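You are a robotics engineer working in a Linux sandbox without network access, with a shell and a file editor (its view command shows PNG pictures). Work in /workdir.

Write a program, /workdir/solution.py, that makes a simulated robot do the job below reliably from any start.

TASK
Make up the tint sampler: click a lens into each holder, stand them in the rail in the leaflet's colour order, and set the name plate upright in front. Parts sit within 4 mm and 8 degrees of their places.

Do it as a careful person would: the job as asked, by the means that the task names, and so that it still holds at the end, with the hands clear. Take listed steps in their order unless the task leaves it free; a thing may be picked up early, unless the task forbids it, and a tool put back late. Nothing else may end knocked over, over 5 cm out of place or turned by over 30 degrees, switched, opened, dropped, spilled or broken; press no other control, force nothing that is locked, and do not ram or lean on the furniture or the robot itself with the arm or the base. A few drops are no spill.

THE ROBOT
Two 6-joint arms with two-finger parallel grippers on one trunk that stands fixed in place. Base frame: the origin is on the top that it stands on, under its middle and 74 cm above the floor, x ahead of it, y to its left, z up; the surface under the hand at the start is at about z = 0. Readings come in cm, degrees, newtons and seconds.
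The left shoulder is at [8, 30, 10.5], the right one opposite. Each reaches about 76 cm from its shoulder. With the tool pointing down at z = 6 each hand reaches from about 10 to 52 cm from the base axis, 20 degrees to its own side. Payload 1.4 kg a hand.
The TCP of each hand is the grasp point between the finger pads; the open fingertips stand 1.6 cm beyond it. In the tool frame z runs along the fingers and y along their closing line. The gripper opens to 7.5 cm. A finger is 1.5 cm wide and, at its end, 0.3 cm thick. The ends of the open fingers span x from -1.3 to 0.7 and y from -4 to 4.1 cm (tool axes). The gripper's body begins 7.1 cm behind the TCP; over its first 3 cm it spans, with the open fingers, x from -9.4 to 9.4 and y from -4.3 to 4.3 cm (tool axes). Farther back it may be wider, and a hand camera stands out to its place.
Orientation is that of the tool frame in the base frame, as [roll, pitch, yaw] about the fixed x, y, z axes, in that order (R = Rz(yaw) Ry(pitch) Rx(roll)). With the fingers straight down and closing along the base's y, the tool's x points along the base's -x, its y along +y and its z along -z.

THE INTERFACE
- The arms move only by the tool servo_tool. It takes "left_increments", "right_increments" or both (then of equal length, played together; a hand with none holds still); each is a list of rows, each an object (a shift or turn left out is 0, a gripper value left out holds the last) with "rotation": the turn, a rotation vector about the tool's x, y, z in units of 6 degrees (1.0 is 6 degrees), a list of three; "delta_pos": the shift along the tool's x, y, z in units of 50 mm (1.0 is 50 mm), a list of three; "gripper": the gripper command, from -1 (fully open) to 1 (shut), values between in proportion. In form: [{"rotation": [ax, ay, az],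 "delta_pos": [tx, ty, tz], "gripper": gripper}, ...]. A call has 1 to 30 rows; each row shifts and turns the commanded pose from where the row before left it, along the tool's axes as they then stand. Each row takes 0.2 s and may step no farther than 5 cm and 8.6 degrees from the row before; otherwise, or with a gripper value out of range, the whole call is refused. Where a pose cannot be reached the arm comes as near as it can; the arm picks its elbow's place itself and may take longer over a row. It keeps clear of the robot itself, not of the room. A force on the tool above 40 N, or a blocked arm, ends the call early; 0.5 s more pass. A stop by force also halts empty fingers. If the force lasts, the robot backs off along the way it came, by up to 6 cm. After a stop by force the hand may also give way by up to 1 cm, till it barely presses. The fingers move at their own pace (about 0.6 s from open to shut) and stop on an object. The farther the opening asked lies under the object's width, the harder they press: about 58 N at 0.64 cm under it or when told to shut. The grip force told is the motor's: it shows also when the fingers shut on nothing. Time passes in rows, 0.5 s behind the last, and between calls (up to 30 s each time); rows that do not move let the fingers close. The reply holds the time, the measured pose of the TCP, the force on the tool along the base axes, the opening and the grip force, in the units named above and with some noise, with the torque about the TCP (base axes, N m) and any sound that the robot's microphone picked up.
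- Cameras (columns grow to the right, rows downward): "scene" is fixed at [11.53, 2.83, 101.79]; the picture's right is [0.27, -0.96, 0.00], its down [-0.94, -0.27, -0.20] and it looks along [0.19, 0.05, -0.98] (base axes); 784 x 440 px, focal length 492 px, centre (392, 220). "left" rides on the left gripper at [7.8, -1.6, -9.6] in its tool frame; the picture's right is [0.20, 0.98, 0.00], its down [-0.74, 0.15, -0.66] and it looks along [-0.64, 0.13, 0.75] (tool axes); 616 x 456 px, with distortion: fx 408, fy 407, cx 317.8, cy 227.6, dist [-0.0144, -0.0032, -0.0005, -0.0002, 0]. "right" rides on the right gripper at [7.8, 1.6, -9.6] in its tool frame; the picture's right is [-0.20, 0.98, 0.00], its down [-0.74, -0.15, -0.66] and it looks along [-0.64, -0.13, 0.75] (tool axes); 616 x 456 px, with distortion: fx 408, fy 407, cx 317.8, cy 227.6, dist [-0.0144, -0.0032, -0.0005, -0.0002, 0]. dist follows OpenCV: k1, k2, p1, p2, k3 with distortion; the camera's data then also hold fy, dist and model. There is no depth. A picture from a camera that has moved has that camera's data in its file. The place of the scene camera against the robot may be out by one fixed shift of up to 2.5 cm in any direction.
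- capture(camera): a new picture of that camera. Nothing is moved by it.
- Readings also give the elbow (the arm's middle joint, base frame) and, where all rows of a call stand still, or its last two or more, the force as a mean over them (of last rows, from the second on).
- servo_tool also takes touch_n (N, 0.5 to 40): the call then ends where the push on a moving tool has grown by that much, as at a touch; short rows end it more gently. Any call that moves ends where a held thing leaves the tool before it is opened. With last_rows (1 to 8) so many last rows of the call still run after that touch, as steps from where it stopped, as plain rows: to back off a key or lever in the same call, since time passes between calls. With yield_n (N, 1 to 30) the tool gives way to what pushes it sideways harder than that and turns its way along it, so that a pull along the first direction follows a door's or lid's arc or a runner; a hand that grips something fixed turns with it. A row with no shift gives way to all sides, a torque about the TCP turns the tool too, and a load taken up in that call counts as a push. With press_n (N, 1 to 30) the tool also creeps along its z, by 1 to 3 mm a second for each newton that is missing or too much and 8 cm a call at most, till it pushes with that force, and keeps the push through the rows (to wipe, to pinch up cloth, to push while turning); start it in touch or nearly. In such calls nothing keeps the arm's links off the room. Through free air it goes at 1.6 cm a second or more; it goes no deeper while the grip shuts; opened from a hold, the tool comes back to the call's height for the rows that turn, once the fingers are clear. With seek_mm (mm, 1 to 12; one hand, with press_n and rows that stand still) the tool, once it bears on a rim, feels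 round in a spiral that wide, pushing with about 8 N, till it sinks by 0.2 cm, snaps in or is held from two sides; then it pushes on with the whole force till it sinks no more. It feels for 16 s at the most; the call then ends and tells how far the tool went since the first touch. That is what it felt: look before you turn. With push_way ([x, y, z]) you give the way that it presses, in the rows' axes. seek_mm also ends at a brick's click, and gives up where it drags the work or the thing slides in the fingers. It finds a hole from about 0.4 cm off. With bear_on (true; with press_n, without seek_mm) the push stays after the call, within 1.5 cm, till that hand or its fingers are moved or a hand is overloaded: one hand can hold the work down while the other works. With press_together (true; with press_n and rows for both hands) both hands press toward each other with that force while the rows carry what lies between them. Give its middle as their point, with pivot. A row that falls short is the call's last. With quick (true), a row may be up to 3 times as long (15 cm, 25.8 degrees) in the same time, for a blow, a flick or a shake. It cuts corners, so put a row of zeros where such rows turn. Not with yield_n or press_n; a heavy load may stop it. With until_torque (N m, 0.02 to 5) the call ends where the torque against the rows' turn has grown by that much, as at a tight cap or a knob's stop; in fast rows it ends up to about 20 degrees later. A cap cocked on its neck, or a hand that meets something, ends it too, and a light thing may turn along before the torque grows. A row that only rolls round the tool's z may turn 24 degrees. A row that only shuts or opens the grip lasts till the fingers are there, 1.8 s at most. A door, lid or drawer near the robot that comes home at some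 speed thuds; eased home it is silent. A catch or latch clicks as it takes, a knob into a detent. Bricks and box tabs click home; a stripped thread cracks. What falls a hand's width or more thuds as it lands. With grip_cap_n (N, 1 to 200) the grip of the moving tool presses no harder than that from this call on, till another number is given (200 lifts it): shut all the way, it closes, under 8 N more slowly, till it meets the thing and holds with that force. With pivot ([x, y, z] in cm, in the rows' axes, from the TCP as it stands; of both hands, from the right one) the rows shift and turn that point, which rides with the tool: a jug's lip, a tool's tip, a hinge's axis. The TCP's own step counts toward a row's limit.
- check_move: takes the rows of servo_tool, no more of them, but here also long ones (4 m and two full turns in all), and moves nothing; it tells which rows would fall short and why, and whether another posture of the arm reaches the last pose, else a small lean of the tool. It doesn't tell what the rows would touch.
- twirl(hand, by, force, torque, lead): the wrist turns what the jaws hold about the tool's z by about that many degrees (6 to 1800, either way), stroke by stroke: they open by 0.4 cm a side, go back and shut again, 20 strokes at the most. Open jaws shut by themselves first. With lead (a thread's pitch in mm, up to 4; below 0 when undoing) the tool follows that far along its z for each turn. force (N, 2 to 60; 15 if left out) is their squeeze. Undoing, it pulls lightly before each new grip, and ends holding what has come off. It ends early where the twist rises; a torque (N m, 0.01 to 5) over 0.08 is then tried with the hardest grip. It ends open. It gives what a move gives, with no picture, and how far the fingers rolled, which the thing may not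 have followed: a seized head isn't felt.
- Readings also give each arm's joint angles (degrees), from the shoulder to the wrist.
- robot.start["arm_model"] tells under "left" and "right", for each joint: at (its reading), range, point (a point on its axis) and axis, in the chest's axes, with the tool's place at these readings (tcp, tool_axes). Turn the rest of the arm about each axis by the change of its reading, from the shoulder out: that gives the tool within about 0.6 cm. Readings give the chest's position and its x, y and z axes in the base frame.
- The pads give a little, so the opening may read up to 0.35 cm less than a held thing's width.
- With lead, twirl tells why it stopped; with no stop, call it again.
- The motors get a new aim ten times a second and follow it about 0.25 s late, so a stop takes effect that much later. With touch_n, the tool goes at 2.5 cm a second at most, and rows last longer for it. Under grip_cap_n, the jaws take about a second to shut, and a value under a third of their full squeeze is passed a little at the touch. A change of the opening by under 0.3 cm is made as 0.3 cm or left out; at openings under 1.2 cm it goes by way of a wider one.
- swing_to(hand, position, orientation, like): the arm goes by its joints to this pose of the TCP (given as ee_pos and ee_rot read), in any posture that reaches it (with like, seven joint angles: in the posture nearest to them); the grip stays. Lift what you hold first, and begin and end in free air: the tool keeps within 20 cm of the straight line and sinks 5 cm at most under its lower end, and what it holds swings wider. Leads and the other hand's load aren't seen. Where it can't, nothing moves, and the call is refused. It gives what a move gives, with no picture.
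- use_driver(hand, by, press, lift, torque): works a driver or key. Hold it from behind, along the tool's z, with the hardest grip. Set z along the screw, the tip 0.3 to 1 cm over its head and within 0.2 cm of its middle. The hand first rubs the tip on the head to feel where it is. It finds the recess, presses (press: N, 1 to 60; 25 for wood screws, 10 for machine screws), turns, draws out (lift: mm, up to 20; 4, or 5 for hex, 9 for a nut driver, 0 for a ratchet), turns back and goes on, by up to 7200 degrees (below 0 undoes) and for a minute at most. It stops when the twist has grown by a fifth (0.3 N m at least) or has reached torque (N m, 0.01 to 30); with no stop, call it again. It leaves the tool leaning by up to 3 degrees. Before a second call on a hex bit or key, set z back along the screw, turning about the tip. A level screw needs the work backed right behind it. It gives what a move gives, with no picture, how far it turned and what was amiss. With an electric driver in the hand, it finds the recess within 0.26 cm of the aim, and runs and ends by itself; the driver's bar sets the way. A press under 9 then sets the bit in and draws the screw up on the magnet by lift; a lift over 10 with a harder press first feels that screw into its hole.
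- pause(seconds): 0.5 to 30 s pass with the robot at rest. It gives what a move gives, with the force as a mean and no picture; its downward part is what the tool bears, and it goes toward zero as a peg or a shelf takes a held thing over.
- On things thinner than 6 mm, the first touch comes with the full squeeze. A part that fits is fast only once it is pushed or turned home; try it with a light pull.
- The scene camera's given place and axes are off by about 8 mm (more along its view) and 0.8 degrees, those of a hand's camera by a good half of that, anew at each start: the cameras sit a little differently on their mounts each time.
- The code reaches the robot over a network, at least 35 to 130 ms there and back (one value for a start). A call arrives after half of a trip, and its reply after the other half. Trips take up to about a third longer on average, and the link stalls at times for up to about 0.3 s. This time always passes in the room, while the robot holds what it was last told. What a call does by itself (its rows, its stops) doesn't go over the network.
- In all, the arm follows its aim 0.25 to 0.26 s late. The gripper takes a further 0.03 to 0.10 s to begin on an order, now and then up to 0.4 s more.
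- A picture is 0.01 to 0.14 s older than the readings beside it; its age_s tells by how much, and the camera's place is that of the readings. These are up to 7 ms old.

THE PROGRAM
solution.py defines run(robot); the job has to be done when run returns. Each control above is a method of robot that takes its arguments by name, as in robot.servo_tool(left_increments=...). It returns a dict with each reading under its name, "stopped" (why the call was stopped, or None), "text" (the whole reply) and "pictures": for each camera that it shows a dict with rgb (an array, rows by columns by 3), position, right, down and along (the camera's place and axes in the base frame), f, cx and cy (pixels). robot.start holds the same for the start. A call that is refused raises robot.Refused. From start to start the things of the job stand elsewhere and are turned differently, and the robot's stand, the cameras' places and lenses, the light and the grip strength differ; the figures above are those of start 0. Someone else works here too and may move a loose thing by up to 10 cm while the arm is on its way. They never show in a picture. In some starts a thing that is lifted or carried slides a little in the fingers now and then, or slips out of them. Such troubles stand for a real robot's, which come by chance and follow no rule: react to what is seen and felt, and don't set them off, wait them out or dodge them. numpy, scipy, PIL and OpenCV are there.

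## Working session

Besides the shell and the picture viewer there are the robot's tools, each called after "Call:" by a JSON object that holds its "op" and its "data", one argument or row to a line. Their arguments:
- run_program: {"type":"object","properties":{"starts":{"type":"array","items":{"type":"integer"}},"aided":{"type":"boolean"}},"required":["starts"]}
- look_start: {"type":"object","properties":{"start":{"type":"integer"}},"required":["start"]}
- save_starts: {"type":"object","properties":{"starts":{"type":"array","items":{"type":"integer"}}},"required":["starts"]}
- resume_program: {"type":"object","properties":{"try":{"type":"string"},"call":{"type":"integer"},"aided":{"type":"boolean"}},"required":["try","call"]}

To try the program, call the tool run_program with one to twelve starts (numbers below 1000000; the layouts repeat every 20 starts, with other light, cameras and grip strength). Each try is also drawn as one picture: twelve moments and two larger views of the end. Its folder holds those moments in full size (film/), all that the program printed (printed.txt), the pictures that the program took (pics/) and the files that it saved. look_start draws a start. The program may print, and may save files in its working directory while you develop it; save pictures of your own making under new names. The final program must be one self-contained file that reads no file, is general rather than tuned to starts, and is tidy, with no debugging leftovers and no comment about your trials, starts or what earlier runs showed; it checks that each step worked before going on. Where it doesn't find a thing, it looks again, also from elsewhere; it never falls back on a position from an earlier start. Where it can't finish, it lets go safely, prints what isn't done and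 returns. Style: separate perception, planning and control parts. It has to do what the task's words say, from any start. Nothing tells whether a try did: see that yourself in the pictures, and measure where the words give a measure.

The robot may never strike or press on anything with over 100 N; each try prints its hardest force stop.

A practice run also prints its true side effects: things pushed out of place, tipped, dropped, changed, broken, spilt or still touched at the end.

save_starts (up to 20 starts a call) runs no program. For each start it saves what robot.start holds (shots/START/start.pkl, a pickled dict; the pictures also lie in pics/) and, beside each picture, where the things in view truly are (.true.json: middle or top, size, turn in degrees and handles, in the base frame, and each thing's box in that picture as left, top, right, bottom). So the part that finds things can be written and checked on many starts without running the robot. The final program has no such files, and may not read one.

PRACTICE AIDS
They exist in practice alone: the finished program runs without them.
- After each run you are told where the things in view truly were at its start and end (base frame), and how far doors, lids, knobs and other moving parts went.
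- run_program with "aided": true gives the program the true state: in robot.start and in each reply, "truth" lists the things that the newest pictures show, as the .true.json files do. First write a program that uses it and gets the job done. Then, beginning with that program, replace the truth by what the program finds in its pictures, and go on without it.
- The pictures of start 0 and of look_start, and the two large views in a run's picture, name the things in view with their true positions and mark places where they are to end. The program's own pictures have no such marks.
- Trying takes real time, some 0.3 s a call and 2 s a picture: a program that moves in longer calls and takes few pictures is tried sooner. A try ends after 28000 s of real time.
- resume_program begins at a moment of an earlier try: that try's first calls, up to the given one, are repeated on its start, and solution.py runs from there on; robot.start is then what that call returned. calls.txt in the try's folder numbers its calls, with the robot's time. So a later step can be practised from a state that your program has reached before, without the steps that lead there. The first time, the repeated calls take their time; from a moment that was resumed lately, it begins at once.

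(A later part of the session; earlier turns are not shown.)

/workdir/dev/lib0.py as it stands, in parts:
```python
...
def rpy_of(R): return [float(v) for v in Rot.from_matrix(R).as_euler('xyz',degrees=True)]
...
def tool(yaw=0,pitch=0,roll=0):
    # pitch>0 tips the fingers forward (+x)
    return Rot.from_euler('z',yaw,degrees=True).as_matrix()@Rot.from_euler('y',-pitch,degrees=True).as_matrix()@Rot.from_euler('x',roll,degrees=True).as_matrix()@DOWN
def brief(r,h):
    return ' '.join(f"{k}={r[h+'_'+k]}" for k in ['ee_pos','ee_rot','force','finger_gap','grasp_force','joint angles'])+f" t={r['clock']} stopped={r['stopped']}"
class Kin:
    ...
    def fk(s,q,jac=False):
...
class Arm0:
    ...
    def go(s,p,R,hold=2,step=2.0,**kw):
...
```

```bash
cd /workdir; head -16 runs/004_start0/printed.txt; ls runs/004_start0/pics | tr '\n' ' '; cat > dev/mont.py <<'E'
import sys,cv2,numpy as np,os
def mont(files,out,cols=3,flip=True,scale=1.0):
    ims=[]
    for f in files:
        im=cv2.imread(f) if isinstance(f,str) else f
        if flip and im.shape[1]==616: im=im[::-1,::-1]
        im=cv2.resize(np.ascontiguousarray(im),None,fx=scale,fy=scale,interpolation=cv2.INTER_AREA if scale<1 else cv2.INTER_CUBIC)
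        if isinstance(f,str): cv2.putText(im,os.path.basename(f)[:-4],(4,16),0,0.5,(0,255,255),1)
        ims.append(im)
    H=max(i.shape[0] for i in ims);W=max(i.shape[1] for i in ims)
    rows=(len(ims)+cols-1)//cols
    M=np.zeros((H*rows,W*cols,3),np.uint8)
    for k,im in enumerate(ims): M[k//cols*H:k//cols*H+im.shape[0],k%cols*W:k%cols*W+im.shape[1]]=im
    cv2.imwrite(out,M)
if __name__=='__main__':
    mont(sys.argv[4:],sys.argv[1],int(sys.argv[2]),scale=float(sys.argv[3]))
E
python3 dev/mont.py dev/m1.png 3 1 $(ls runs/004_start0/pics/*right.png | grep -v 000_); python3 dev/mont.py dev/m2.png 3 1 $(ls runs/004_start0/pics/*left.png | grep -v 000_)
```

```text
right [ 39.82 -29.3   12.46] err [ 0.01 -0.   -0.02] [-0.  -0.   0.1] q [0.8, 25.4, 0.0, 73.6, 81.5, 89.4, 0.9] F [0.6, -0.1, -0.4] None 1.2
right [ 39.82 -29.2   12.46] err [ 0.   -0.06 -0.02] [-0.  -0.   0.2] q [0.8, 25.4, 0.0, 73.6, 81.5, 89.4, 0.9] F [0.1, -0.4, -0.2] None 2.4
right [ 39.82 -29.1   12.46] err [ 0.   -0.15 -0.02] [-0.  -0.   0.2] q [0.8, 25.4, 0.0, 73.6, 81.5, 89.4, 0.9] F [0.3, -0.5, -0.1] None 3.6
right [ 39.82 -29.    12.46] err [-0.01 -0.22 -0.01] [-0.  -0.   0.2] q [0.9, 25.4, 0.0, 73.6, 81.5, 89.4, 1.0] F [0.7, 0.5, 0.2] None 4.8
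right [ 39.82 -28.9   12.46] err [-0.01 -0.28 -0.01] [-0.  -0.   0.2] q [0.9, 25.4, 0.0, 73.6, 81.5, 89.4, 1.0] F [0.0, 0.2, 0.1] None 6.0
right [ 39.82 -28.8   12.46] err [-0.01 -0.38 -0.01] [-0.  -0.   0.2] q [0.9, 25.4, 0.0, 73.6, 81.5, 89.4, 1.0] F [-0.3, -0.5, 0.1] None 7.2
right [ 39.82 -28.7   12.46] err [-0.01 -0.38 -0.01] [-0.  -0.   0.1] q [1.1, 25.4, 0.0, 73.6, 81.5, 89.4, 1.2] F [0.8, -0.6, 0.1] None 8.4
right [ 39.82 -28.6   12.46] err [ 0.   -0.4  -0.01] [-0.  -0.   0.1] q [1.2, 25.4, 0.0, 73.6, 81.5, 89.3, 1.4] F [0.2, -0.8, 0.5] None 9.6
right [ 39.82 -28.5   12.46] err [ 0.  -0.4  0. ] [-0.  -0.   0.1] q [1.3, 25.4, 0.0, 73.6, 81.5, 89.3, 1.5] F [0.1, -0.3, 1.0] None 10.8
right [ 39.82 -28.4   12.46] err [ 0.01 -0.31  0.  ] [-0.  -0.   0.2] q [1.6, 25.4, 0.0, 73.6, 81.5, 89.3, 1.8] F [-0.1, -0.7, 0.1] None 12.0
right [ 39.82 -28.4   12.56] err [-0.01 -0.3  -0.09] [-0.  -0.   0.2] q [1.6, 25.4, 0.0, 73.6, 81.6, 89.3, 1.8] F [-0.1, -0.1, -0.5] None 13.2
right [ 39.82 -28.4   12.66] err [-0.02 -0.29 -0.18] [-0.  -0.   0.2] q [1.7, 25.4, 0.0, 73.6, 81.6, 89.3, 1.8] F [0.1, -0.9, -1.3] None 14.4
right [ 39.82 -28.4   12.76] err [-0.09 -0.28 -0.28] [0.  0.1 0.2] q [1.7, 25.4, 0.0, 73.6, 81.7, 89.3, 1.8] F [-0.6, -0.8, -1.1] None 15.6
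right [ 39.82 -28.4   12.86] err [-0.11 -0.28 -0.24] [0.  0.2 0.2] q [1.7, 25.4, 0.0, 73.3, 82.1, 89.3, 1.8] F [-2.5, -0.9, -2.5] None 16.8
right [ 39.82 -28.4   12.96] err [-0.15 -0.29 -0.26] [0.  0.2 0.2] q [1.7, 25.4, 0.0, 73.1, 82.3, 89.3, 1.8] F [-2.8, 0.1, -1.8] None 18.0
right [ 39.82 -28.4   13.06] err [-0.14 -0.28 -0.31] [0.  0.2 0.2] q [1.7, 25.4, 0.0, 73.0, 82.4, 89.3, 1.8] F [-2.4, 0.0, -1.7] None 19.3
000_left.json 000_left.png 000_right.json 000_right.png 000_scene.json 000_scene.png 026_right.json 026_right.png 028_right.json 028_right.png 031_right.json 031_right.png 033_right.json 033_right.png 035_right.json 035_right.png 038_right.json 038_right.png 040_right.json 040_right.png 042_right.json 042_right.png 045_right.json 045_right.png 047_left.json 047_left.png 049_left.json 049_left.png 052_left.json 052_left.png 054_left.json 054_left.png 056_left.json 056_left.png 057_scene.json 057_scene.png 
```

View /workdir/dev/m1.png

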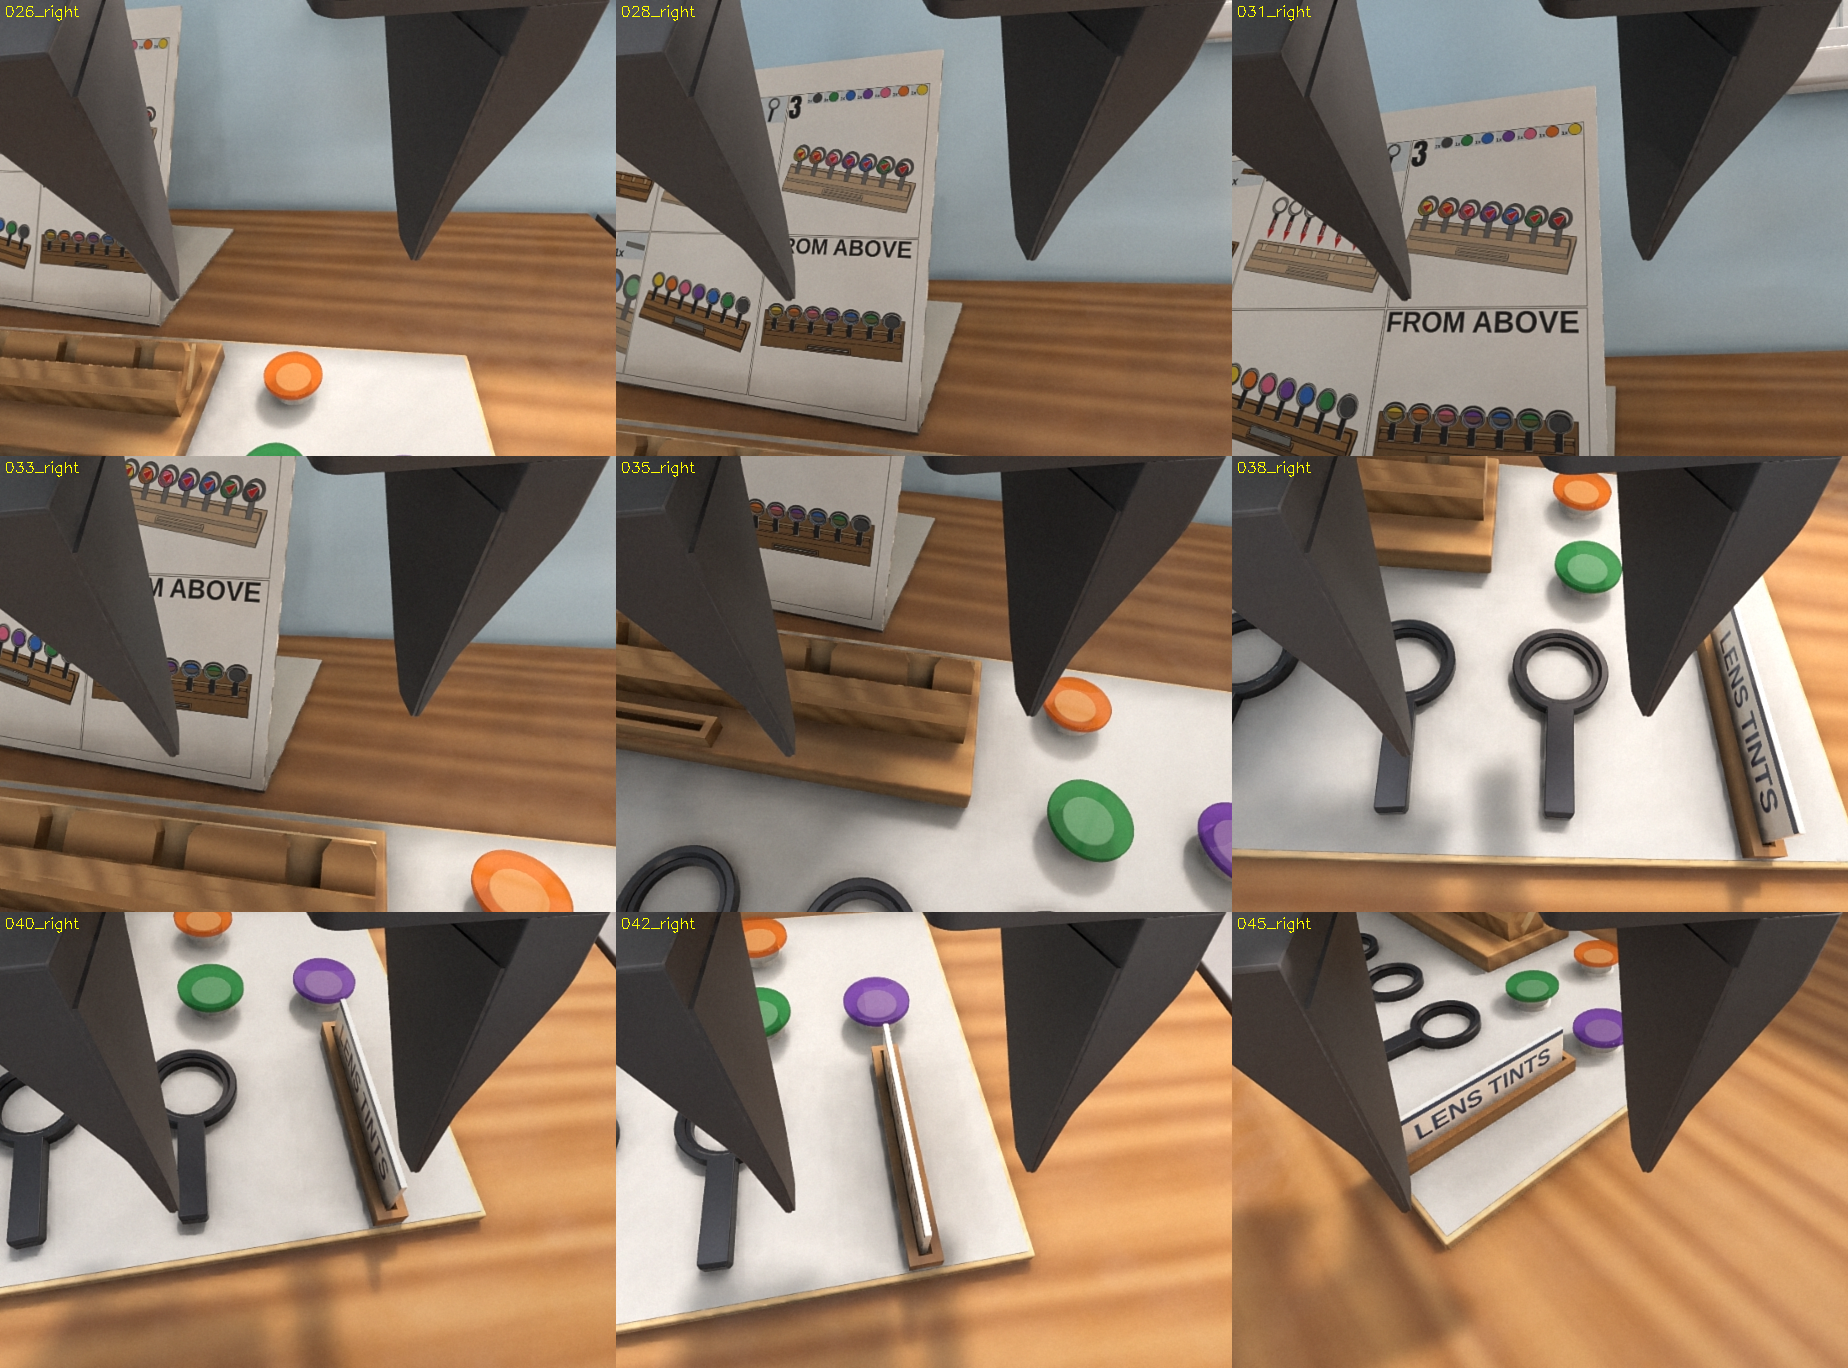

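View /workdir/dev/m2.png

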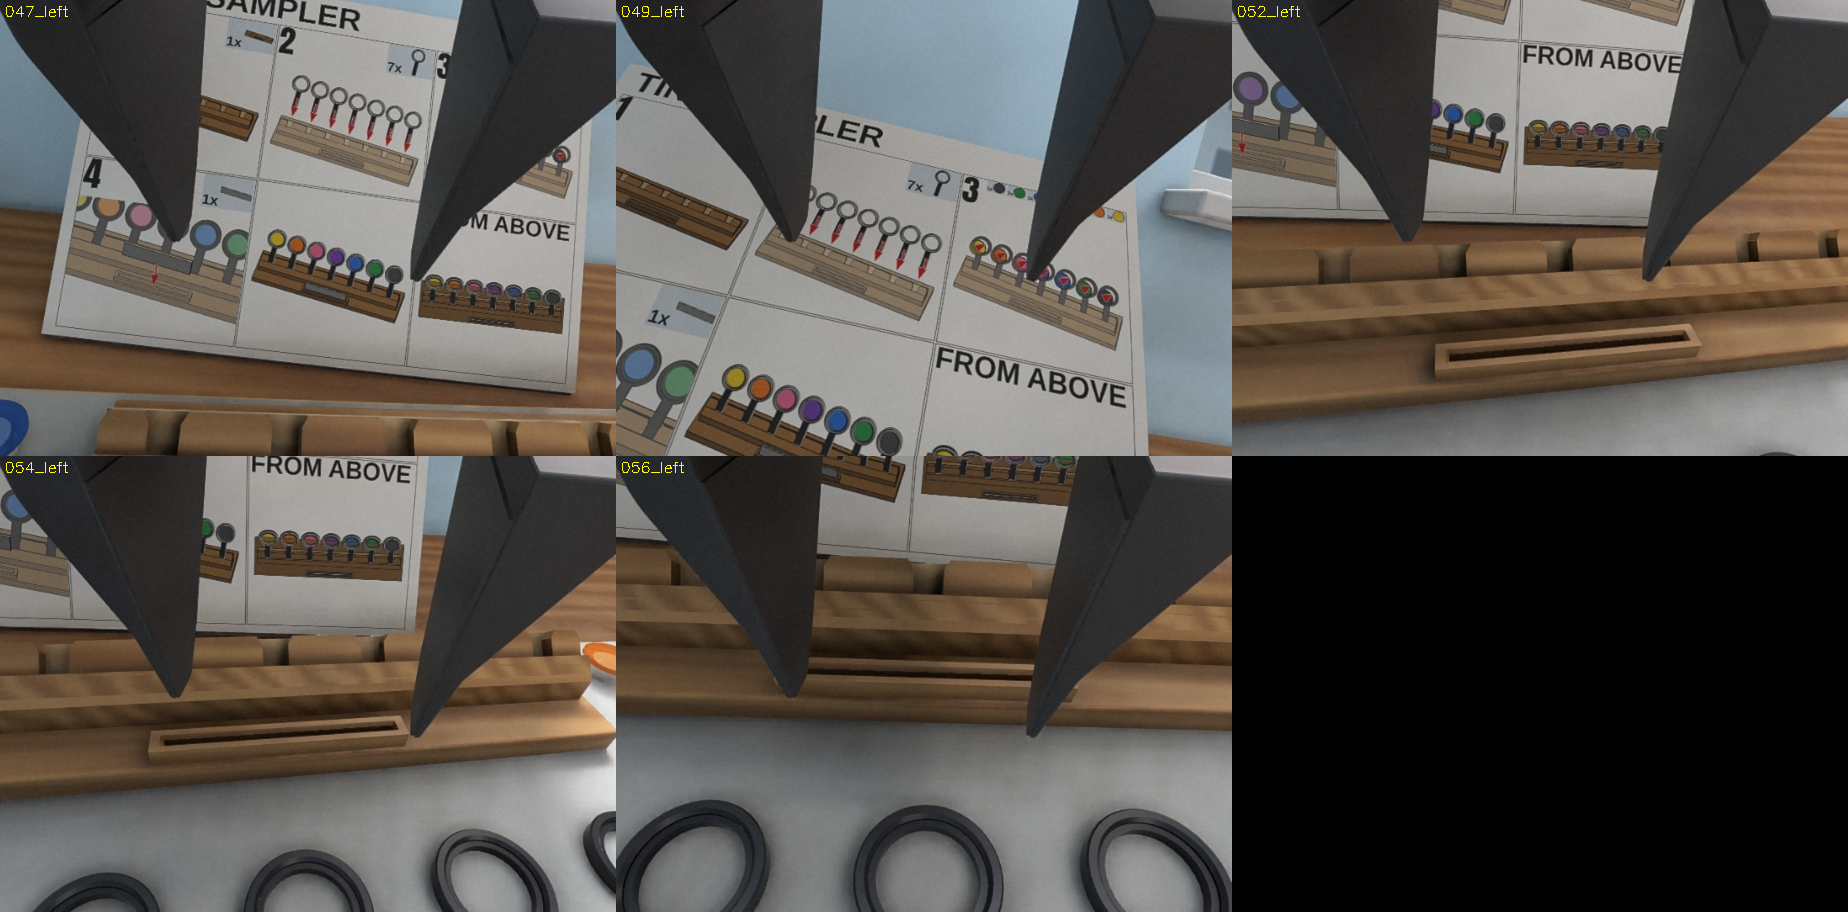

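```bash
cd /workdir; python3 - <<'E'
import json
for s in range(20):
    seen=set()
    for c in ['scene','left','right']:
        for t in json.load(open(f'shots/{s}/pics/000_{c}.true.json'))['things']:
            k=(t['name'],tuple(t['centre']))
            if k in seen: continue
            seen.add(k)
            if ('holder' in t['name'] and (abs(t['yaw']+90)>6 or t['tilt']!=0)) or ('leaflet' in t['name']) or ('board' in t['name'] and s<7) or t['tilt']!=0: print(s,t)
E
cat > dev/t2.py <<'E'
from lib0 import *
np.set_printoptions(precision=1,suppress=True,linewidth=200)
st=pickle.load(open('../shots/5/start.pkl','rb'))
k=Kin(st,'right')
camp=np.array([7.8,1.6,-9.6]); al=np.array([-0.64,-0.13,0.75])
rng=np.random.default_rng(0)
# search poses whose camera sees the target from as far behind/above as possible
def search(tgt,want,dist,zmin):
    best=[]
    for i in range(200000):
        q=rng.uniform([-40,0,20,30,20,-115],[50,70,130,84,160,115])
        if i%1==0:
            x,R=k.fk(q)
            tip=x+1.6*R[:,2]
            c=x+R@camp
            if tip[2]<zmin or c[2]<zmin or x[0]>48 or (x-8*R[:,2])[2]<zmin+4: continue
            d=tgt-c; n=np.linalg.norm(d); d/=n
            dt=R.T@d
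            off=np.degrees(np.arccos(dt@np.array([-0.42,-0.1,0.9])/0.998))
            if off>14: continue
            best.append((np.degrees(np.arccos(-d@want))+abs(n-dist)*1.5,x,rpy_of(R),n,c))
        if i>25000: break
    best.sort(key=lambda b:b[0])
    for b in best[:3]: print(round(b[0],1),b[1],np.array(b[2]),round(b[3],1),b[4])
search(np.array([40,-27,5.]),np.array([0.3,0,0.95]),14,9)
print()
search(np.array([39,-34,4.]),np.array([0,-0.98,0.2]),16,5)
E
cd dev; time python3 t2.py
```

```text
3 {'name': 'tint sampler leaflet', 'centre': [58.6, 11.5, 13.3], 'size': [42.0, 19.3, 26.5], 'yaw': -93.0, 'tilt': 0, 'foot_top_z': [0.0, 26.5], 'box': [414, 18, 595, 231]}
4 {'name': 'lens sample board', 'centre': [36.0, 2.0, 1.1], 'size': [80.0, 29.0, 2.1], 'yaw': -90.0, 'tilt': 0, 'foot_top_z': [0.0, 2.1], 'box': [336, 224, 529, 279]}
5 {'name': 'black lens holder', 'centre': [25.2, -4.3, 1.3], 'size': [5.3, 10.6, 0.8], 'yaw': 91.0, 'tilt': 0, 'foot_top_z': [0.9, 1.7], 'box': [327, 208, 385, 227]}
5 {'name': 'black lens holder', 'centre': [23.9, -13.0, 1.3], 'size': [5.3, 10.6, 0.8], 'yaw': 86.0, 'tilt': 0, 'foot_top_z': [0.9, 1.7], 'box': [329, 233, 394, 254]}
6 {'name': 'black lens holder', 'centre': [25.2, -24.7, 1.3], 'size': [5.3, 10.6, 0.8], 'yaw': -117.0, 'tilt': 0, 'foot_top_z': [0.9, 1.7], 'box': [440, 280, 478, 294]}
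6 {'name': 'tint sampler leaflet', 'centre': [58.0, 6.5, 13.3], 'size': [42.0, 19.3, 26.5], 'yaw': -90.0, 'tilt': 0, 'foot_top_z': [0.0, 26.5], 'box': [395, 115, 531, 249]}
6 {'name': 'lens sample board', 'centre': [31.0, 2.0, 1.1], 'size': [80.0, 29.0, 2.1], 'yaw': -90.0, 'tilt': 0, 'foot_top_z': [0.0, 2.1], 'box': [301, 188, 552, 330]}
7 {'name': 'tint sampler leaflet', 'centre': [58.6, 10.5, 13.3], 'size': [42.0, 19.3, 26.5], 'yaw': -91.0, 'tilt': 0, 'foot_top_z': [0.0, 26.5], 'box': [382, 67, 634, 283]}
8 {'name': 'black lens holder', 'centre': [30.4, -13.9, 1.3], 'size': [5.3, 10.6, 0.8], 'yaw': 94.0, 'tilt': 0, 'foot_top_z': [0.9, 1.7], 'box': [401, 279, 439, 293]}
9 {'name': 'black lens holder', 'centre': [23.8, -20.4, 1.3], 'size': [5.3, 10.6, 0.8], 'yaw': 82.0, 'tilt': 0, 'foot_top_z': [0.9, 1.7], 'box': [410, 244, 427, 260]}
10 {'name': 'black lens holder', 'centre': [28.7, 24.0, 1.3], 'size': [5.3, 10.6, 0.8], 'yaw': 75.0, 'tilt': 0, 'foot_top_z': [0.9, 1.7], 'box': [307, 233, 341, 246]}
11 {'name': 'tint sampler leaflet', 'centre': [60.3, 4.6, 13.3], 'size': [42.0, 19.3, 26.5], 'yaw': -91.0, 'tilt': 0, 'foot_top_z': [0.0, 26.5], 'box': [383, 98, 561, 247]}
12 {'name': 'black lens holder', 'centre': [27.5, 18.2, 1.3], 'size': [5.3, 10.6, 0.8], 'yaw': 117.0, 'tilt': 0, 'foot_top_z': [0.9, 1.7], 'box': [259, 187, 305, 212]}
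17 {'name': 'black lens holder', 'centre': [30.7, 28.3, 1.3], 'size': [5.3, 10.6, 0.8], 'yaw': 122.0, 'tilt': 0, 'foot_top_z': [0.9, 1.7], 'box': [332, 222, 349, 232]}
19 {'name': 'tint sampler leaflet', 'centre': [58.4, -9.4, 13.3], 'size': [42.0, 19.3, 26.5], 'yaw': -92.0, 'tilt': 0, 'foot_top_z': [0.0, 26.5], 'box': [430, 122, 620, 287]}
24.4 [ 41.6 -30.4  13.8] [166.3  -7.2  80.7] 19.7 [ 41.9 -23.8  24.4]
33.4 [ 40.  -25.4  12. ] [-179.8    1.   -78.1] 17.7 [ 40.  -33.5  21.4]
34.2 [ 41.6 -23.8  18.2] [-177.5  -29.5  -68.5] 25.3 [ 40.5 -26.5  30.3]

23.8 [ 38.  -34.8   6.9] [-155.8   31.   -79. ] 14.5 [ 34.8 -46.5   9.9]
32.8 [ 41.  -39.7   8.3] [ 152.    25.2 -151.8] 17.6 [ 32.8 -47.6  13.3]
33.6 [ 38.3 -38.8   6.6] [-161.4   45.7 -110.1] 17.0 [ 30.  -48.1   7. ]
real	0m7.721s
user	0m7.671s
sys	0m0.089s
```

```bash
cd /workdir; cat dev/lib0.py > solution.py; cat >> solution.py <<'E'
def run(robot):
    log=[]
    a=Arm0(robot,'right'); b=Arm0(robot,'left')
    def look(a,p,R):
        if a.go(p,R):
            log.append(robot.capture(camera=a.h))
    def grip(a,g):
        r=robot.servo_tool(**{a.h+'_increments':[{'gripper':g},{},{}]})
        print(brief(r,a.h))
    look(a,(36,-27,12),tool(40,0))
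    look(a,(39,-27,12),tool(90,-10))
    look(a,(37,-24,11),tool(90,-15,-10))
    look(a,(38,-28,11),tool(90,-25,-10))
    look(a,(38,-30,12),tool(90,0))
    look(a,(38,-34,10),tool(90,25))
    look(a,(39,-37,8),tool(90,45))
    look(a,(39,-37,10),tool(90,25))
    look(a,(36,-34,11),tool(45,10))
    look(a,(32,-30,11),tool(0,0))
    look(a,(33,-30,10),tool(0,-20))
    look(a,(33,-30,9),tool(0,25))
    look(a,(35,-30,8),tool(0,40))
    look(a,(27,-30,9),tool(0,-10))
    look(a,(25,-30,5),tool(0,-20))
    look(a,(24,-30,5),tool(0,20))
    look(a,(26,-15,12),tool(30,0))
    look(a,(32,-13,10),tool(20,-10))
    look(a,(33,-13,7),tool(0,-10))
    look(b,(30,20,9),tool(0,-10))
    look(b,(27,19,6),tool(0,-20))
    for g in [-0.5,0,0.5,0.8,1]:
        grip(b,g); log.append(robot.capture(camera='left'))
    r=robot.capture(camera='scene'); log.append(r)
    pickle.dump(log,open('log.pkl','wb'))
E
```

```text
(no output)
```

Call:
{"op": "run_program", "data": {
  "starts": [9],
  "aided": true
}}

```text
start 9: the program ran to its end; ended at 49 s after 49 calls; force stops 0; side effects: none; picture: runs/005_start9/film.png
truly, at the start (base frame, cm): black lens holder middle [23.7, 12.1, 1.3], turned -87.0 degrees; black lens holder middle [23.7, 4.0, 1.3], turned -94.0 degrees; black lens holder middle [23.7, -4.7, 1.3], turned -88.0 degrees; black lens holder middle [23.7, -13.0, 1.3], turned -90.0 degrees; black lens holder middle [23.8, -20.4, 1.3], turned 82.0 degrees; black lens holder middle [23.7, -30.0, 1.3], turned -86.0 degrees; black lens holder middle [23.7, -38.1, 1.3], turned -92.0 degrees; cream name plate middle [23.5, -47.5, 2.6], turned 0.0 degrees; yellow lens middle [41.0, 21.5, 2.3], turned -90.0 degrees; orange lens middle [41.0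, -40.0, 2.3], turned -90.0 degrees; purple lens middle [33.5, -47.5, 2.3], turned -90.0 degrees; blue lens middle [41.0, 14.0, 2.3], turned -90.0 degrees; green lens middle [33.5, -40.0, 2.3], turned -90.0 degrees; grey lens middle [33.5, 21.5, 2.3], turned -90.0 degrees; oak sample stand middle [38.5, -13.0, 3.5], turned -90.0 degrees; lens sample board middle [31.0, -13.0, 1.1], turned -90.0 degrees
truly, at the end (base frame, cm): black lens holder middle [23.7, 12.1, 1.3], turned -87.0 degrees; black lens holder middle [23.7, 4.0, 1.3], turned -94.0 degrees; black lens holder middle [23.7, -4.7, 1.3], turned -88.0 degrees; black lens holder middle [23.7, -13.0, 1.3], turned -90.0 degrees; black lens holder middle [23.8, -20.4, 1.3], turned 82.0 degrees; black lens holder middle [23.7, -30.0, 1.3], turned -86.0 degrees; black lens holder middle [23.7, -38.1, 1.3], turned -92.0 degrees; cream name plate middle [23.5, -47.5, 2.6], turned 0.0 degrees; orange lens middle [41.0, -40.0, 2.3], turned -90.0 degrees; pink lens middle [33.5, 14.0, 2.3], turned -90.0 degrees; purple lens middle [33.5, -47.5, 2.3], turned -90.0 degrees; blue lens middle [41.0, 14.0, 2.3], turned -90.0 degrees; green lens middle [33.5, -40.0, 2.3], turned -90.0 degrees; grey lens middle [33.5, 21.5, 2.3], turned -90.0 degrees; lens sample board middle [31.0, -13.0, 1.1], turned -90.0 degrees; oak sample stand middle [38.5, -13.0, 3.5], turned -90.0 degrees
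.8, 0.0, 99.7, 72.1, 89.2, -1.0] F [1.2, 0.3, 0.3] None 19.8
unreachable [ 33. -30.  10.] [-1.20659083e-05  2.77075659e+01  8.24455334e+01  8.98439046e+01
  9.00045368e+01 -4.98288742e-04] -1.843904611508762
right [ 33. -30.   9.] err [ 0.   -0.13  0.  ] [0.5 0.9 0.4] q [-0.6, -12.6, 0.0, 124.4, 44.2, 89.2, -0.7] F [2.6, -1.6, 1.0] None 21.9
right [ 35. -30.   8.] err [-0.03 -0.04  0.07] [0.2 0.9 0.3] q [-0.4, -20.7, 0.0, 137.5, 24.1, 89.4, -0.5] F [0.3, -1.1, 0.2] None 23.6
right [ 27. -30.   9.] err [-0.24 -0.05 -0.2 ] [ 0.3 -0.1 -0.2] q [-0.3, 5.4, 0.0, 109.9, 74.5, 89.8, -0.2] F [-1.3, -1.3, -1.4] None 26.5
right [ 25. -30.   5.] err [ 0.05 -0.06  0.35] [ 0.3 -0.7 -0.2] q [-0.3, 12.8, 0.0, 113.5, 73.0, 89.8, -0.2] F [0.0, 0.2, 2.1] None 28.2
right [ 24. -30.   5.] err [ 0.19 -0.04  0.13] [0.3 7.7 0.2] q [-0.4, -20.4, 0.0, 137.3, 50.8, 89.6, -0.5] F [2.1, -0.7, 0.7] None 30.5
right [ 26. -15.  12.] err [ 0.99 -0.5  -0.41] [-0.6  6.2 -0.9] q [32.3, 10.9, 0.0, 95.9, 78.7, 87.2, 3.0] F [-1.9, -2.4, -0.9] None 33.5
right [ 32. -13.  10.] err [ 0.47 -0.02 -1.03] [0.9 4.  2.4] q [29.6, 31.7, 0.0, 75.8, 85.5, 86.0, 6.6] F [-3.7, -1.5, -0.9] None 35.0
right [ 33. -13.   7.] err [-0.11 -0.12 -0.27] [0.4 5.1 2. ] q [25.7, 32.5, 0.0, 80.3, 80.9, 83.5, 22.8] F [-1.0, 0.8, 0.8] None 36.9
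left [30. 20.  9.] err [ 0.1   0.38 -0.33] [ 1.   0.6 -0.3] q [17.5, 16.6, 0.0, 97.0, 76.8, 87.8, 17.1] F [2.6, 0.5, 0.5] None 39.4
left [27. 19.  6.] err [0.27 0.36 0.46] [ 0.1 -1.  -0.2] q [19.2, 19.6, 0.0, 101.6, 76.8, 84.1, 18.0] F [-0.4, 0.6, 0.2] None 41.1
ee_pos=[27.22, 19.29, 6.42] ee_rot=[179.8, -19.1, -180.0] force=[-0.3, 0.5, 0.6] finger_gap=5.59 grasp_force=0.1 joint angles=[19.3, 19.8, 0.0, 101.6, 76.8, 84.0, 18.3] t=42.6 stopped=None
ee_pos=[27.21, 19.29, 6.42] ee_rot=[179.8, -19.1, -180.0] force=[0.0, -0.2, 1.4] finger_gap=3.7 grasp_force=0.0 joint angles=[19.3, 19.8, 0.0, 101.6, 76.8, 84.0, 18.3] t=44.1 stopped=None
ee_pos=[27.21, 19.28, 6.41] ee_rot=[179.8, -19.1, -180.0] force=[-0.7, 0.0, 0.9] finger_gap=1.89 grasp_force=0.1 joint angles=[19.3, 19.8, 0.0, 101.6, 76.8, 84.0, 18.3] t=45.6 stopped=None
ee_pos=[27.2, 19.28, 6.4] ee_rot=[179.8, -19.1, 179.9] force=[-0.1, 0.3, 1.2] finger_gap=0.81 grasp_force=0.1 joint angles=[19.3, 19.8, 0.0, 101.7, 76.8, 84.0, 18.3] t=47.4 stopped=None
ee_pos=[27.19, 19.27, 6.4] ee_rot=[179.8, -19.1, 179.9] force=[0.0, 0.6, 1.4] finger_gap=0.0 grasp_force=42.4 joint angles=[19.4, 19.8, 0.0, 101.7, 76.8, 84.0, 18.3] t=49.0 stopped=None
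```

```bash
cd /workdir; head -12 runs/005_start9/printed.txt; python3 dev/mont.py dev/m1.png 3 1 $(ls runs/005_start9/pics/*right.png | grep -v 000_ | head -9); python3 dev/mont.py dev/m2.png 3 1 $(ls runs/005_start9/pics/*right.png | grep -v 000_ | tail -n +10)
```

```text
right [ 36. -27.  12.] err [ 0.16 -0.03 -0.35] [ 0.5  0.9 -1.1] q [9.3, 15.8, 0.0, 88.5, 76.5, 89.3, -29.6] F [3.1, -0.1, 0.2] None 2.4
right [ 39. -27.  12.] err [-0.03  0.04  0.33] [ 0.9 -0.6 -1.2] q [16.9, 16.5, 0.0, 88.1, 77.7, 98.8, -71.7] F [0.4, -1.4, 0.6] None 5.3
right [ 37. -24.  11.] err [-0.04 -0.05 -0.39] [0.3 1.5 0.3] q [26.7, 10.3, 0.0, 101.8, 66.6, 106.8, -65.3] F [3.2, 0.8, 1.0] None 6.8
right [ 38. -28.  11.] err [-0.09  0.37  0.42] [ 1.7 -0.6 -0.2] q [24.1, 10.4, 0.0, 103.3, 65.8, 115.5, -67.8] F [-0.4, 0.4, 0.1] None 8.6
right [ 38. -30.  12.] err [-0.3  -0.07 -0.1 ] [-0.5 -0.4 -0.2] q [8.1, 10.2, 0.0, 94.9, 74.6, 90.5, -81.7] F [-2.2, 0.8, -0.2] None 10.7
right [ 38. -34.  10.] err [-0.1  -0.04  0.23] [-1.3 -0.6  0.1] q [-11.9, 12.8, 0.0, 94.7, 77.1, 66.7, -103.0] F [-2.2, 0.7, 0.2] None 12.8
unreachable [ 39. -37.   8.] [ -25.38984738   28.35776846   84.70524575   90.13803813   50.3004353
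 -123.86571912] -5.865719123143222
right [ 39. -37.  10.] err [-0.28  0.16  0.  ] [-0.6 -0.1 -0. ] q [-16.5, 17.3, 0.0, 89.7, 80.3, 66.7, -108.1] F [-2.2, 2.1, -1.6] None 14.3
right [ 36. -34.  11.] err [ 0.14 -0.12 -0.27] [0.8 0.7 0.2] q [-6.1, 7.9, 0.0, 99.0, 67.5, 81.4, -50.8] F [0.9, -0.3, 0.8] None 17.1
right [ 32. -30.  11.] err [ 0.52 -0.16 -0.07] [ 0.8 -0.4  0.3] q [-0.7, 7.8, 0.0, 99.7, 72.1, 89.2, -1.0] F [1.2, 0.3, 0.3] None 19.8
unreachable [ 33. -30.  10.] [-1.20659083e-05  2.77075659e+01  8.24455334e+01  8.98439046e+01
```

View /workdir/dev/m1.png

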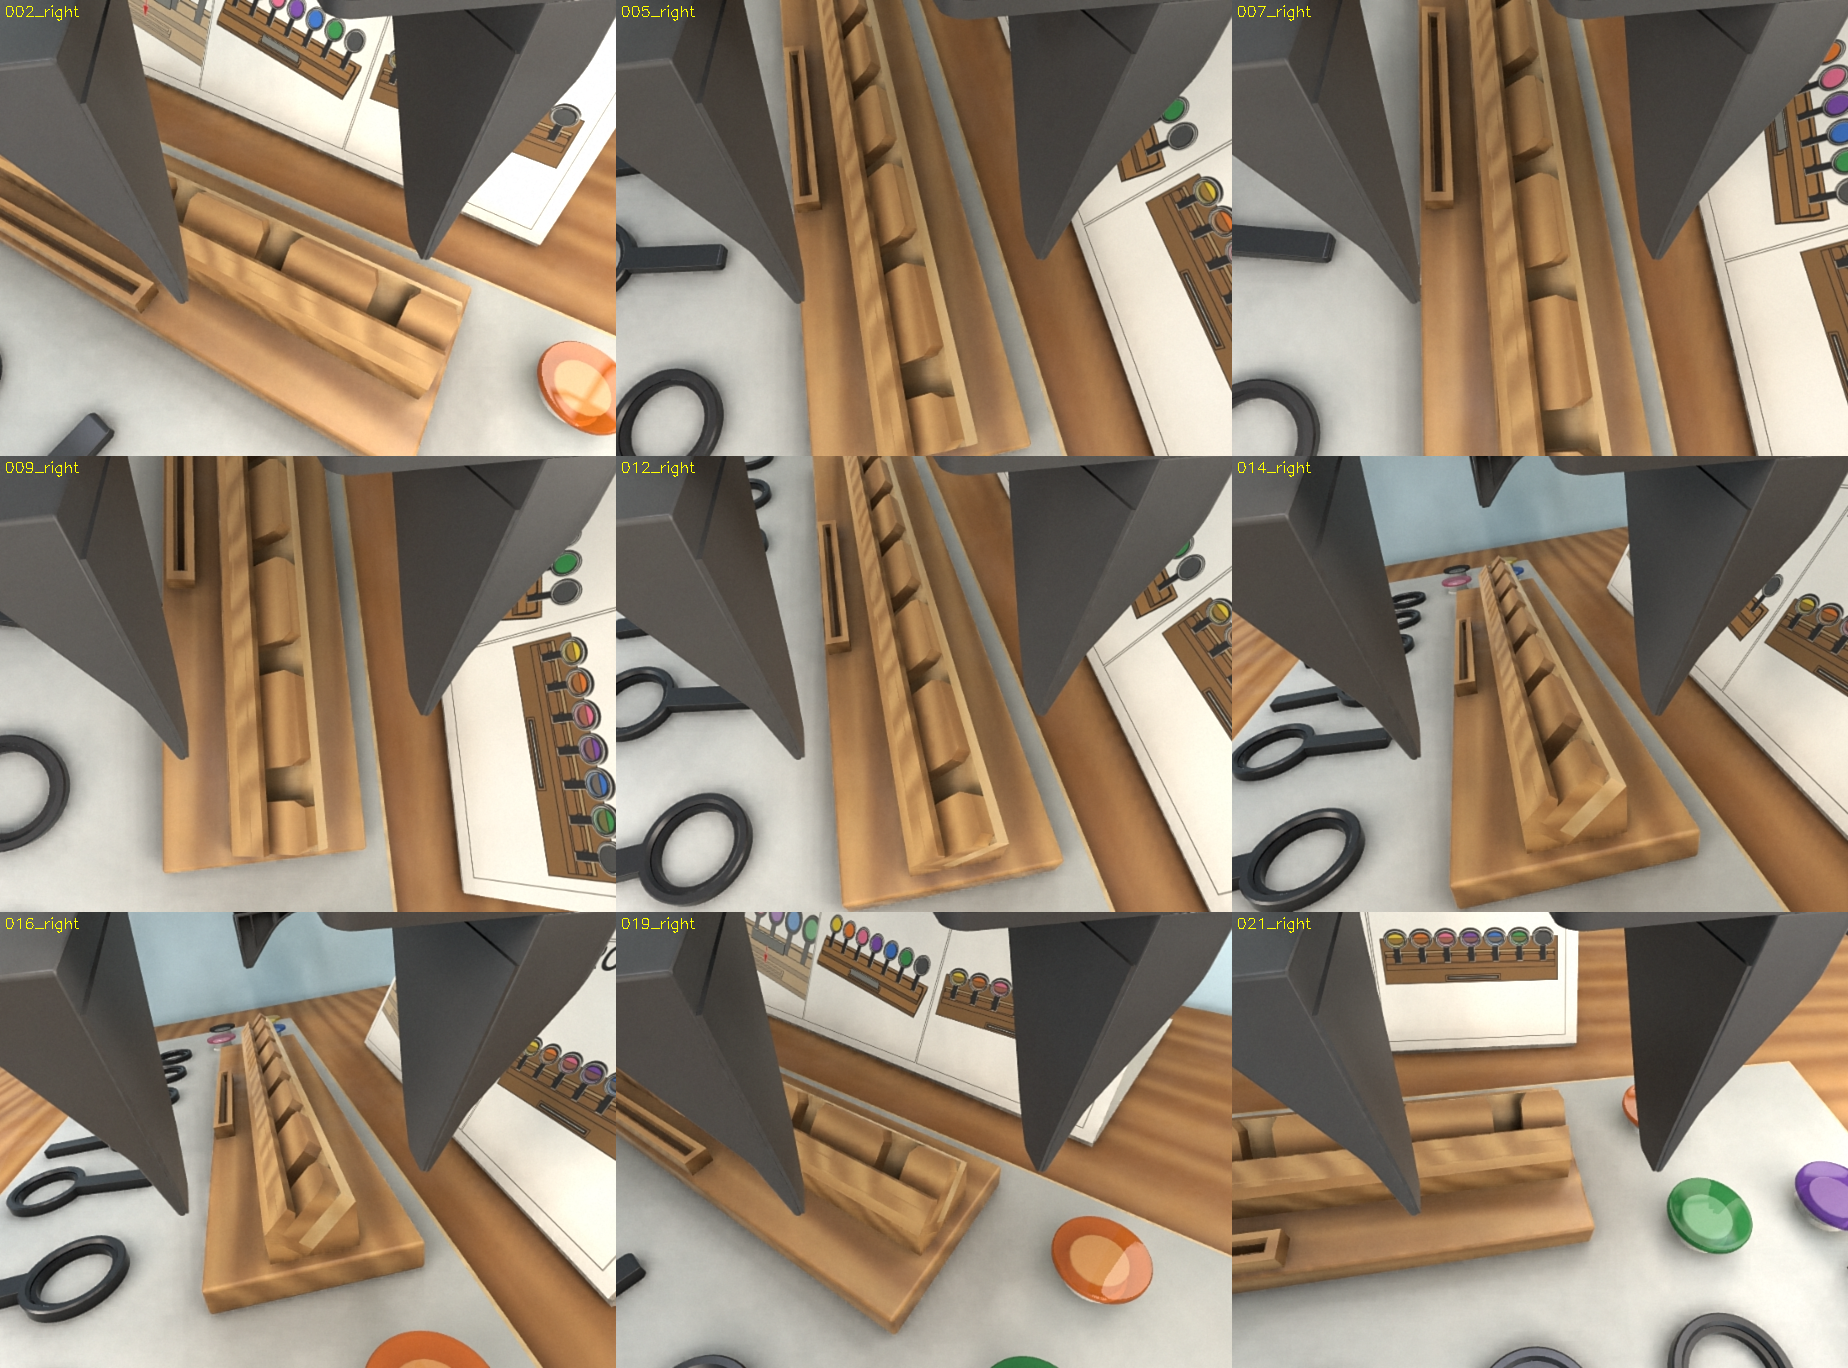

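View /workdir/dev/m2.png

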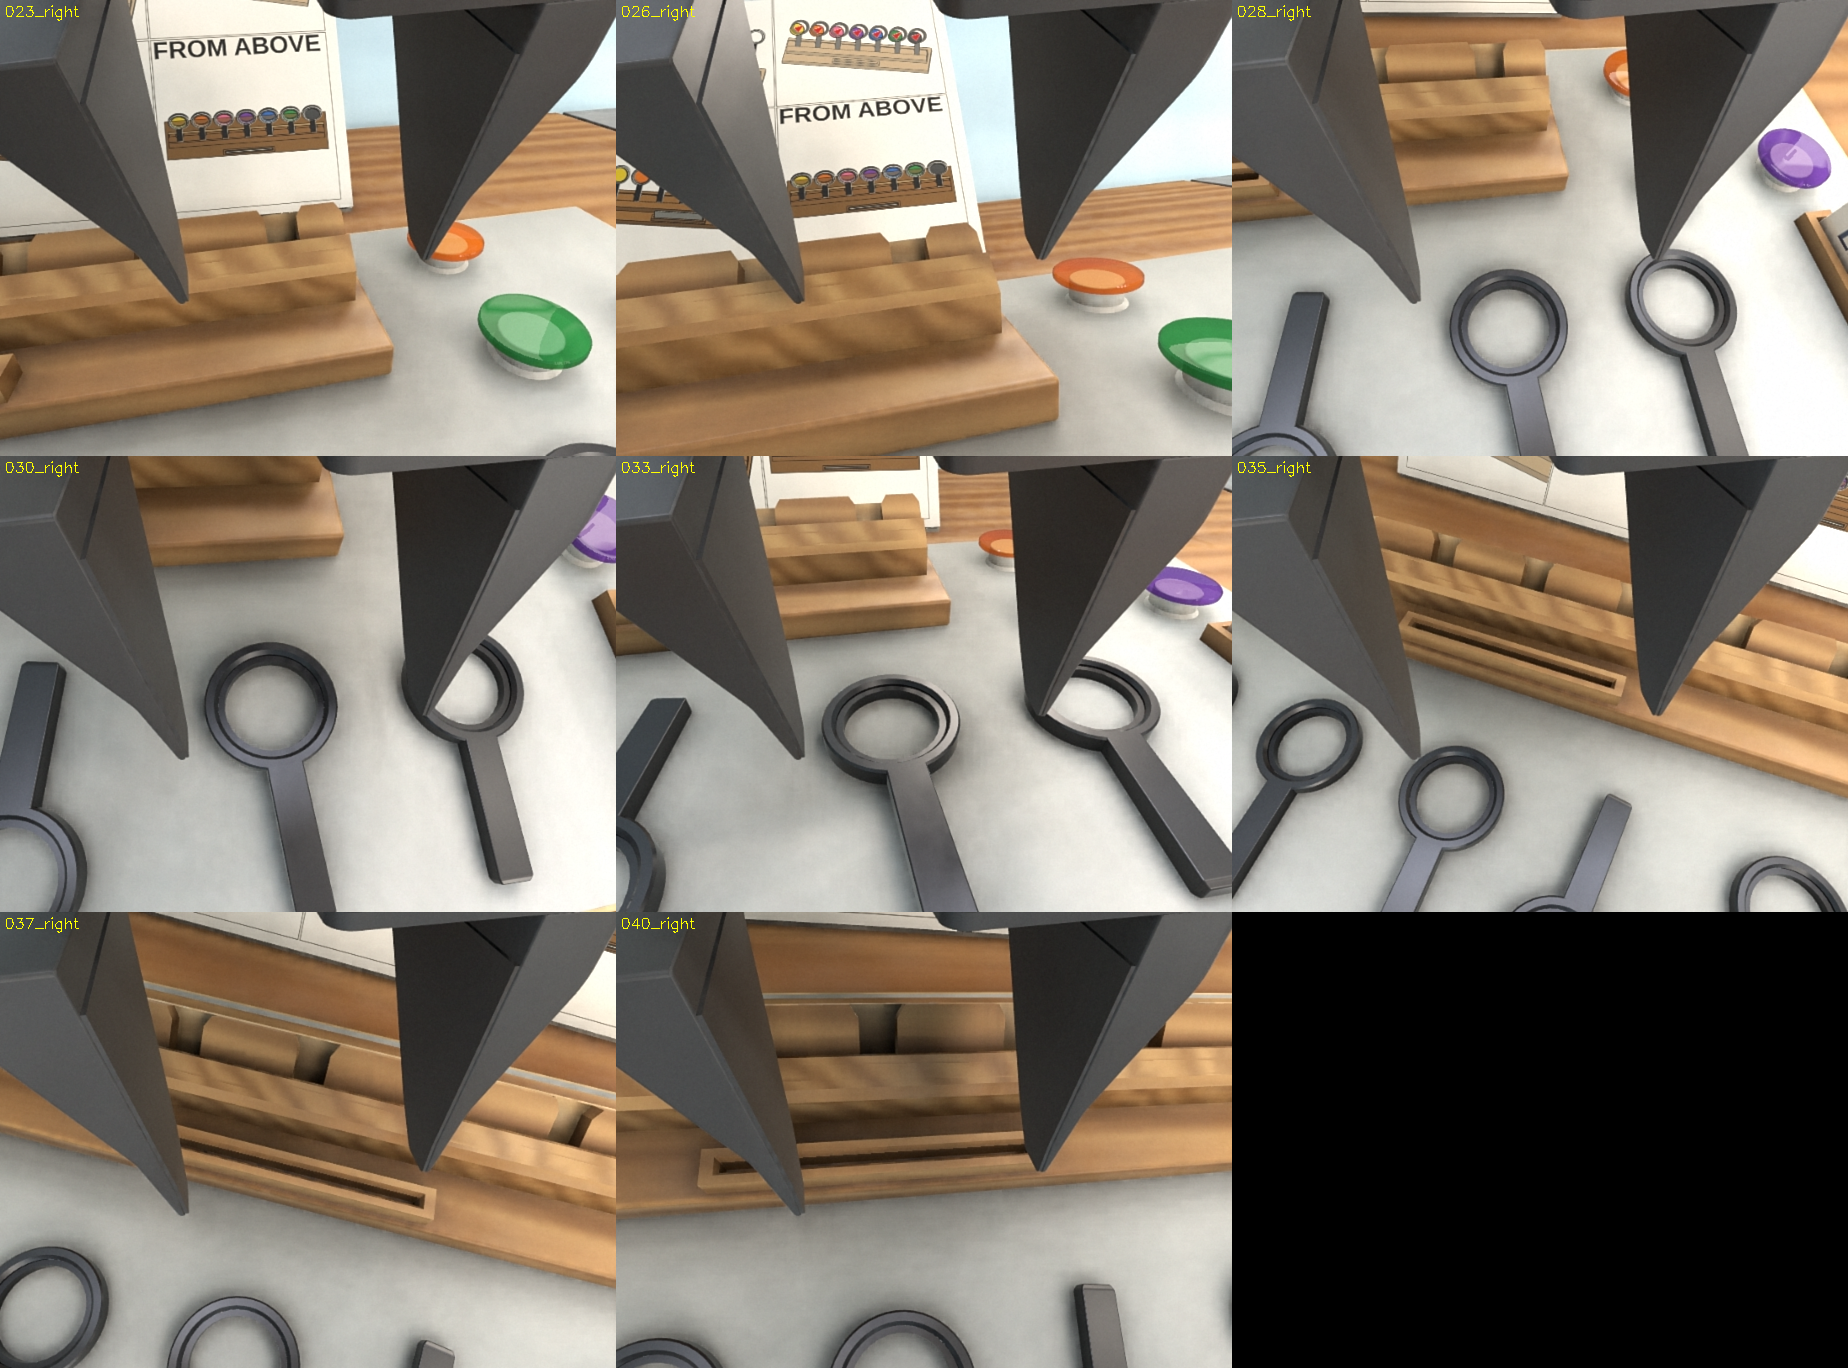

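```bash
cd /workdir; cat > dev/zoom.py <<'E'
import sys,cv2,numpy as np
def zoom(im,x0,y0,x1,y1,s,grid=20,gain=True):
    # im upright (rotated by 180), coordinates in upright pixels
    c=im[y0:y1,x0:x1].astype(np.float32)
    if gain:
        lo,hi=np.percentile(c,0.5),np.percentile(c,99.5); c=(c-lo)/(hi-lo)*255
    c=cv2.resize(np.clip(c,0,255).astype(np.uint8),None,fx=s,fy=s,interpolation=cv2.INTER_CUBIC)
    if grid:
      for x in range((x0//grid+1)*grid,x1,grid):
        X=int((x-x0+0.5)*s); cv2.line(c,(X,0),(X,8),(0,255,0),1); cv2.putText(c,str(x),(X-12,20),0,0.4,(255,0,0),1)
        for y in range((y0//grid+1)*grid,y1,grid):
            cv2.circle(c,(X,int((y-y0+0.5)*s)),1,(255,0,0),-1)
      for y in range((y0//grid+1)*grid,y1,grid):
        Y=int((y-y0+0.5)*s); cv2.line(c,(0,Y),(8,Y),(0,255,0),1); cv2.putText(c,str(y),(10,Y+4),0,0.4,(255,0,0),1)
    return c
if __name__=='__main__':
    a=sys.argv[2:]; out=[]
    while a:
        im=cv2.imread(a[0])[::-1,::-1]; out.append(zoom(im,*map(int,a[1:6]))); a=a[6:]
    H=max(o.shape[0] for o in out)
    cv2.imwrite(sys.argv[1],np.hstack([np.pad(o,((0,H-o.shape[0]),(0,4),(0,0))) for o in out]))
E
P=runs/005_start9/pics; python3 dev/zoom.py dev/z.png $P/014_right.png 205 230 480 456 4 $P/012_right.png 260 270 460 456 4
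```

```text
(no output)
```

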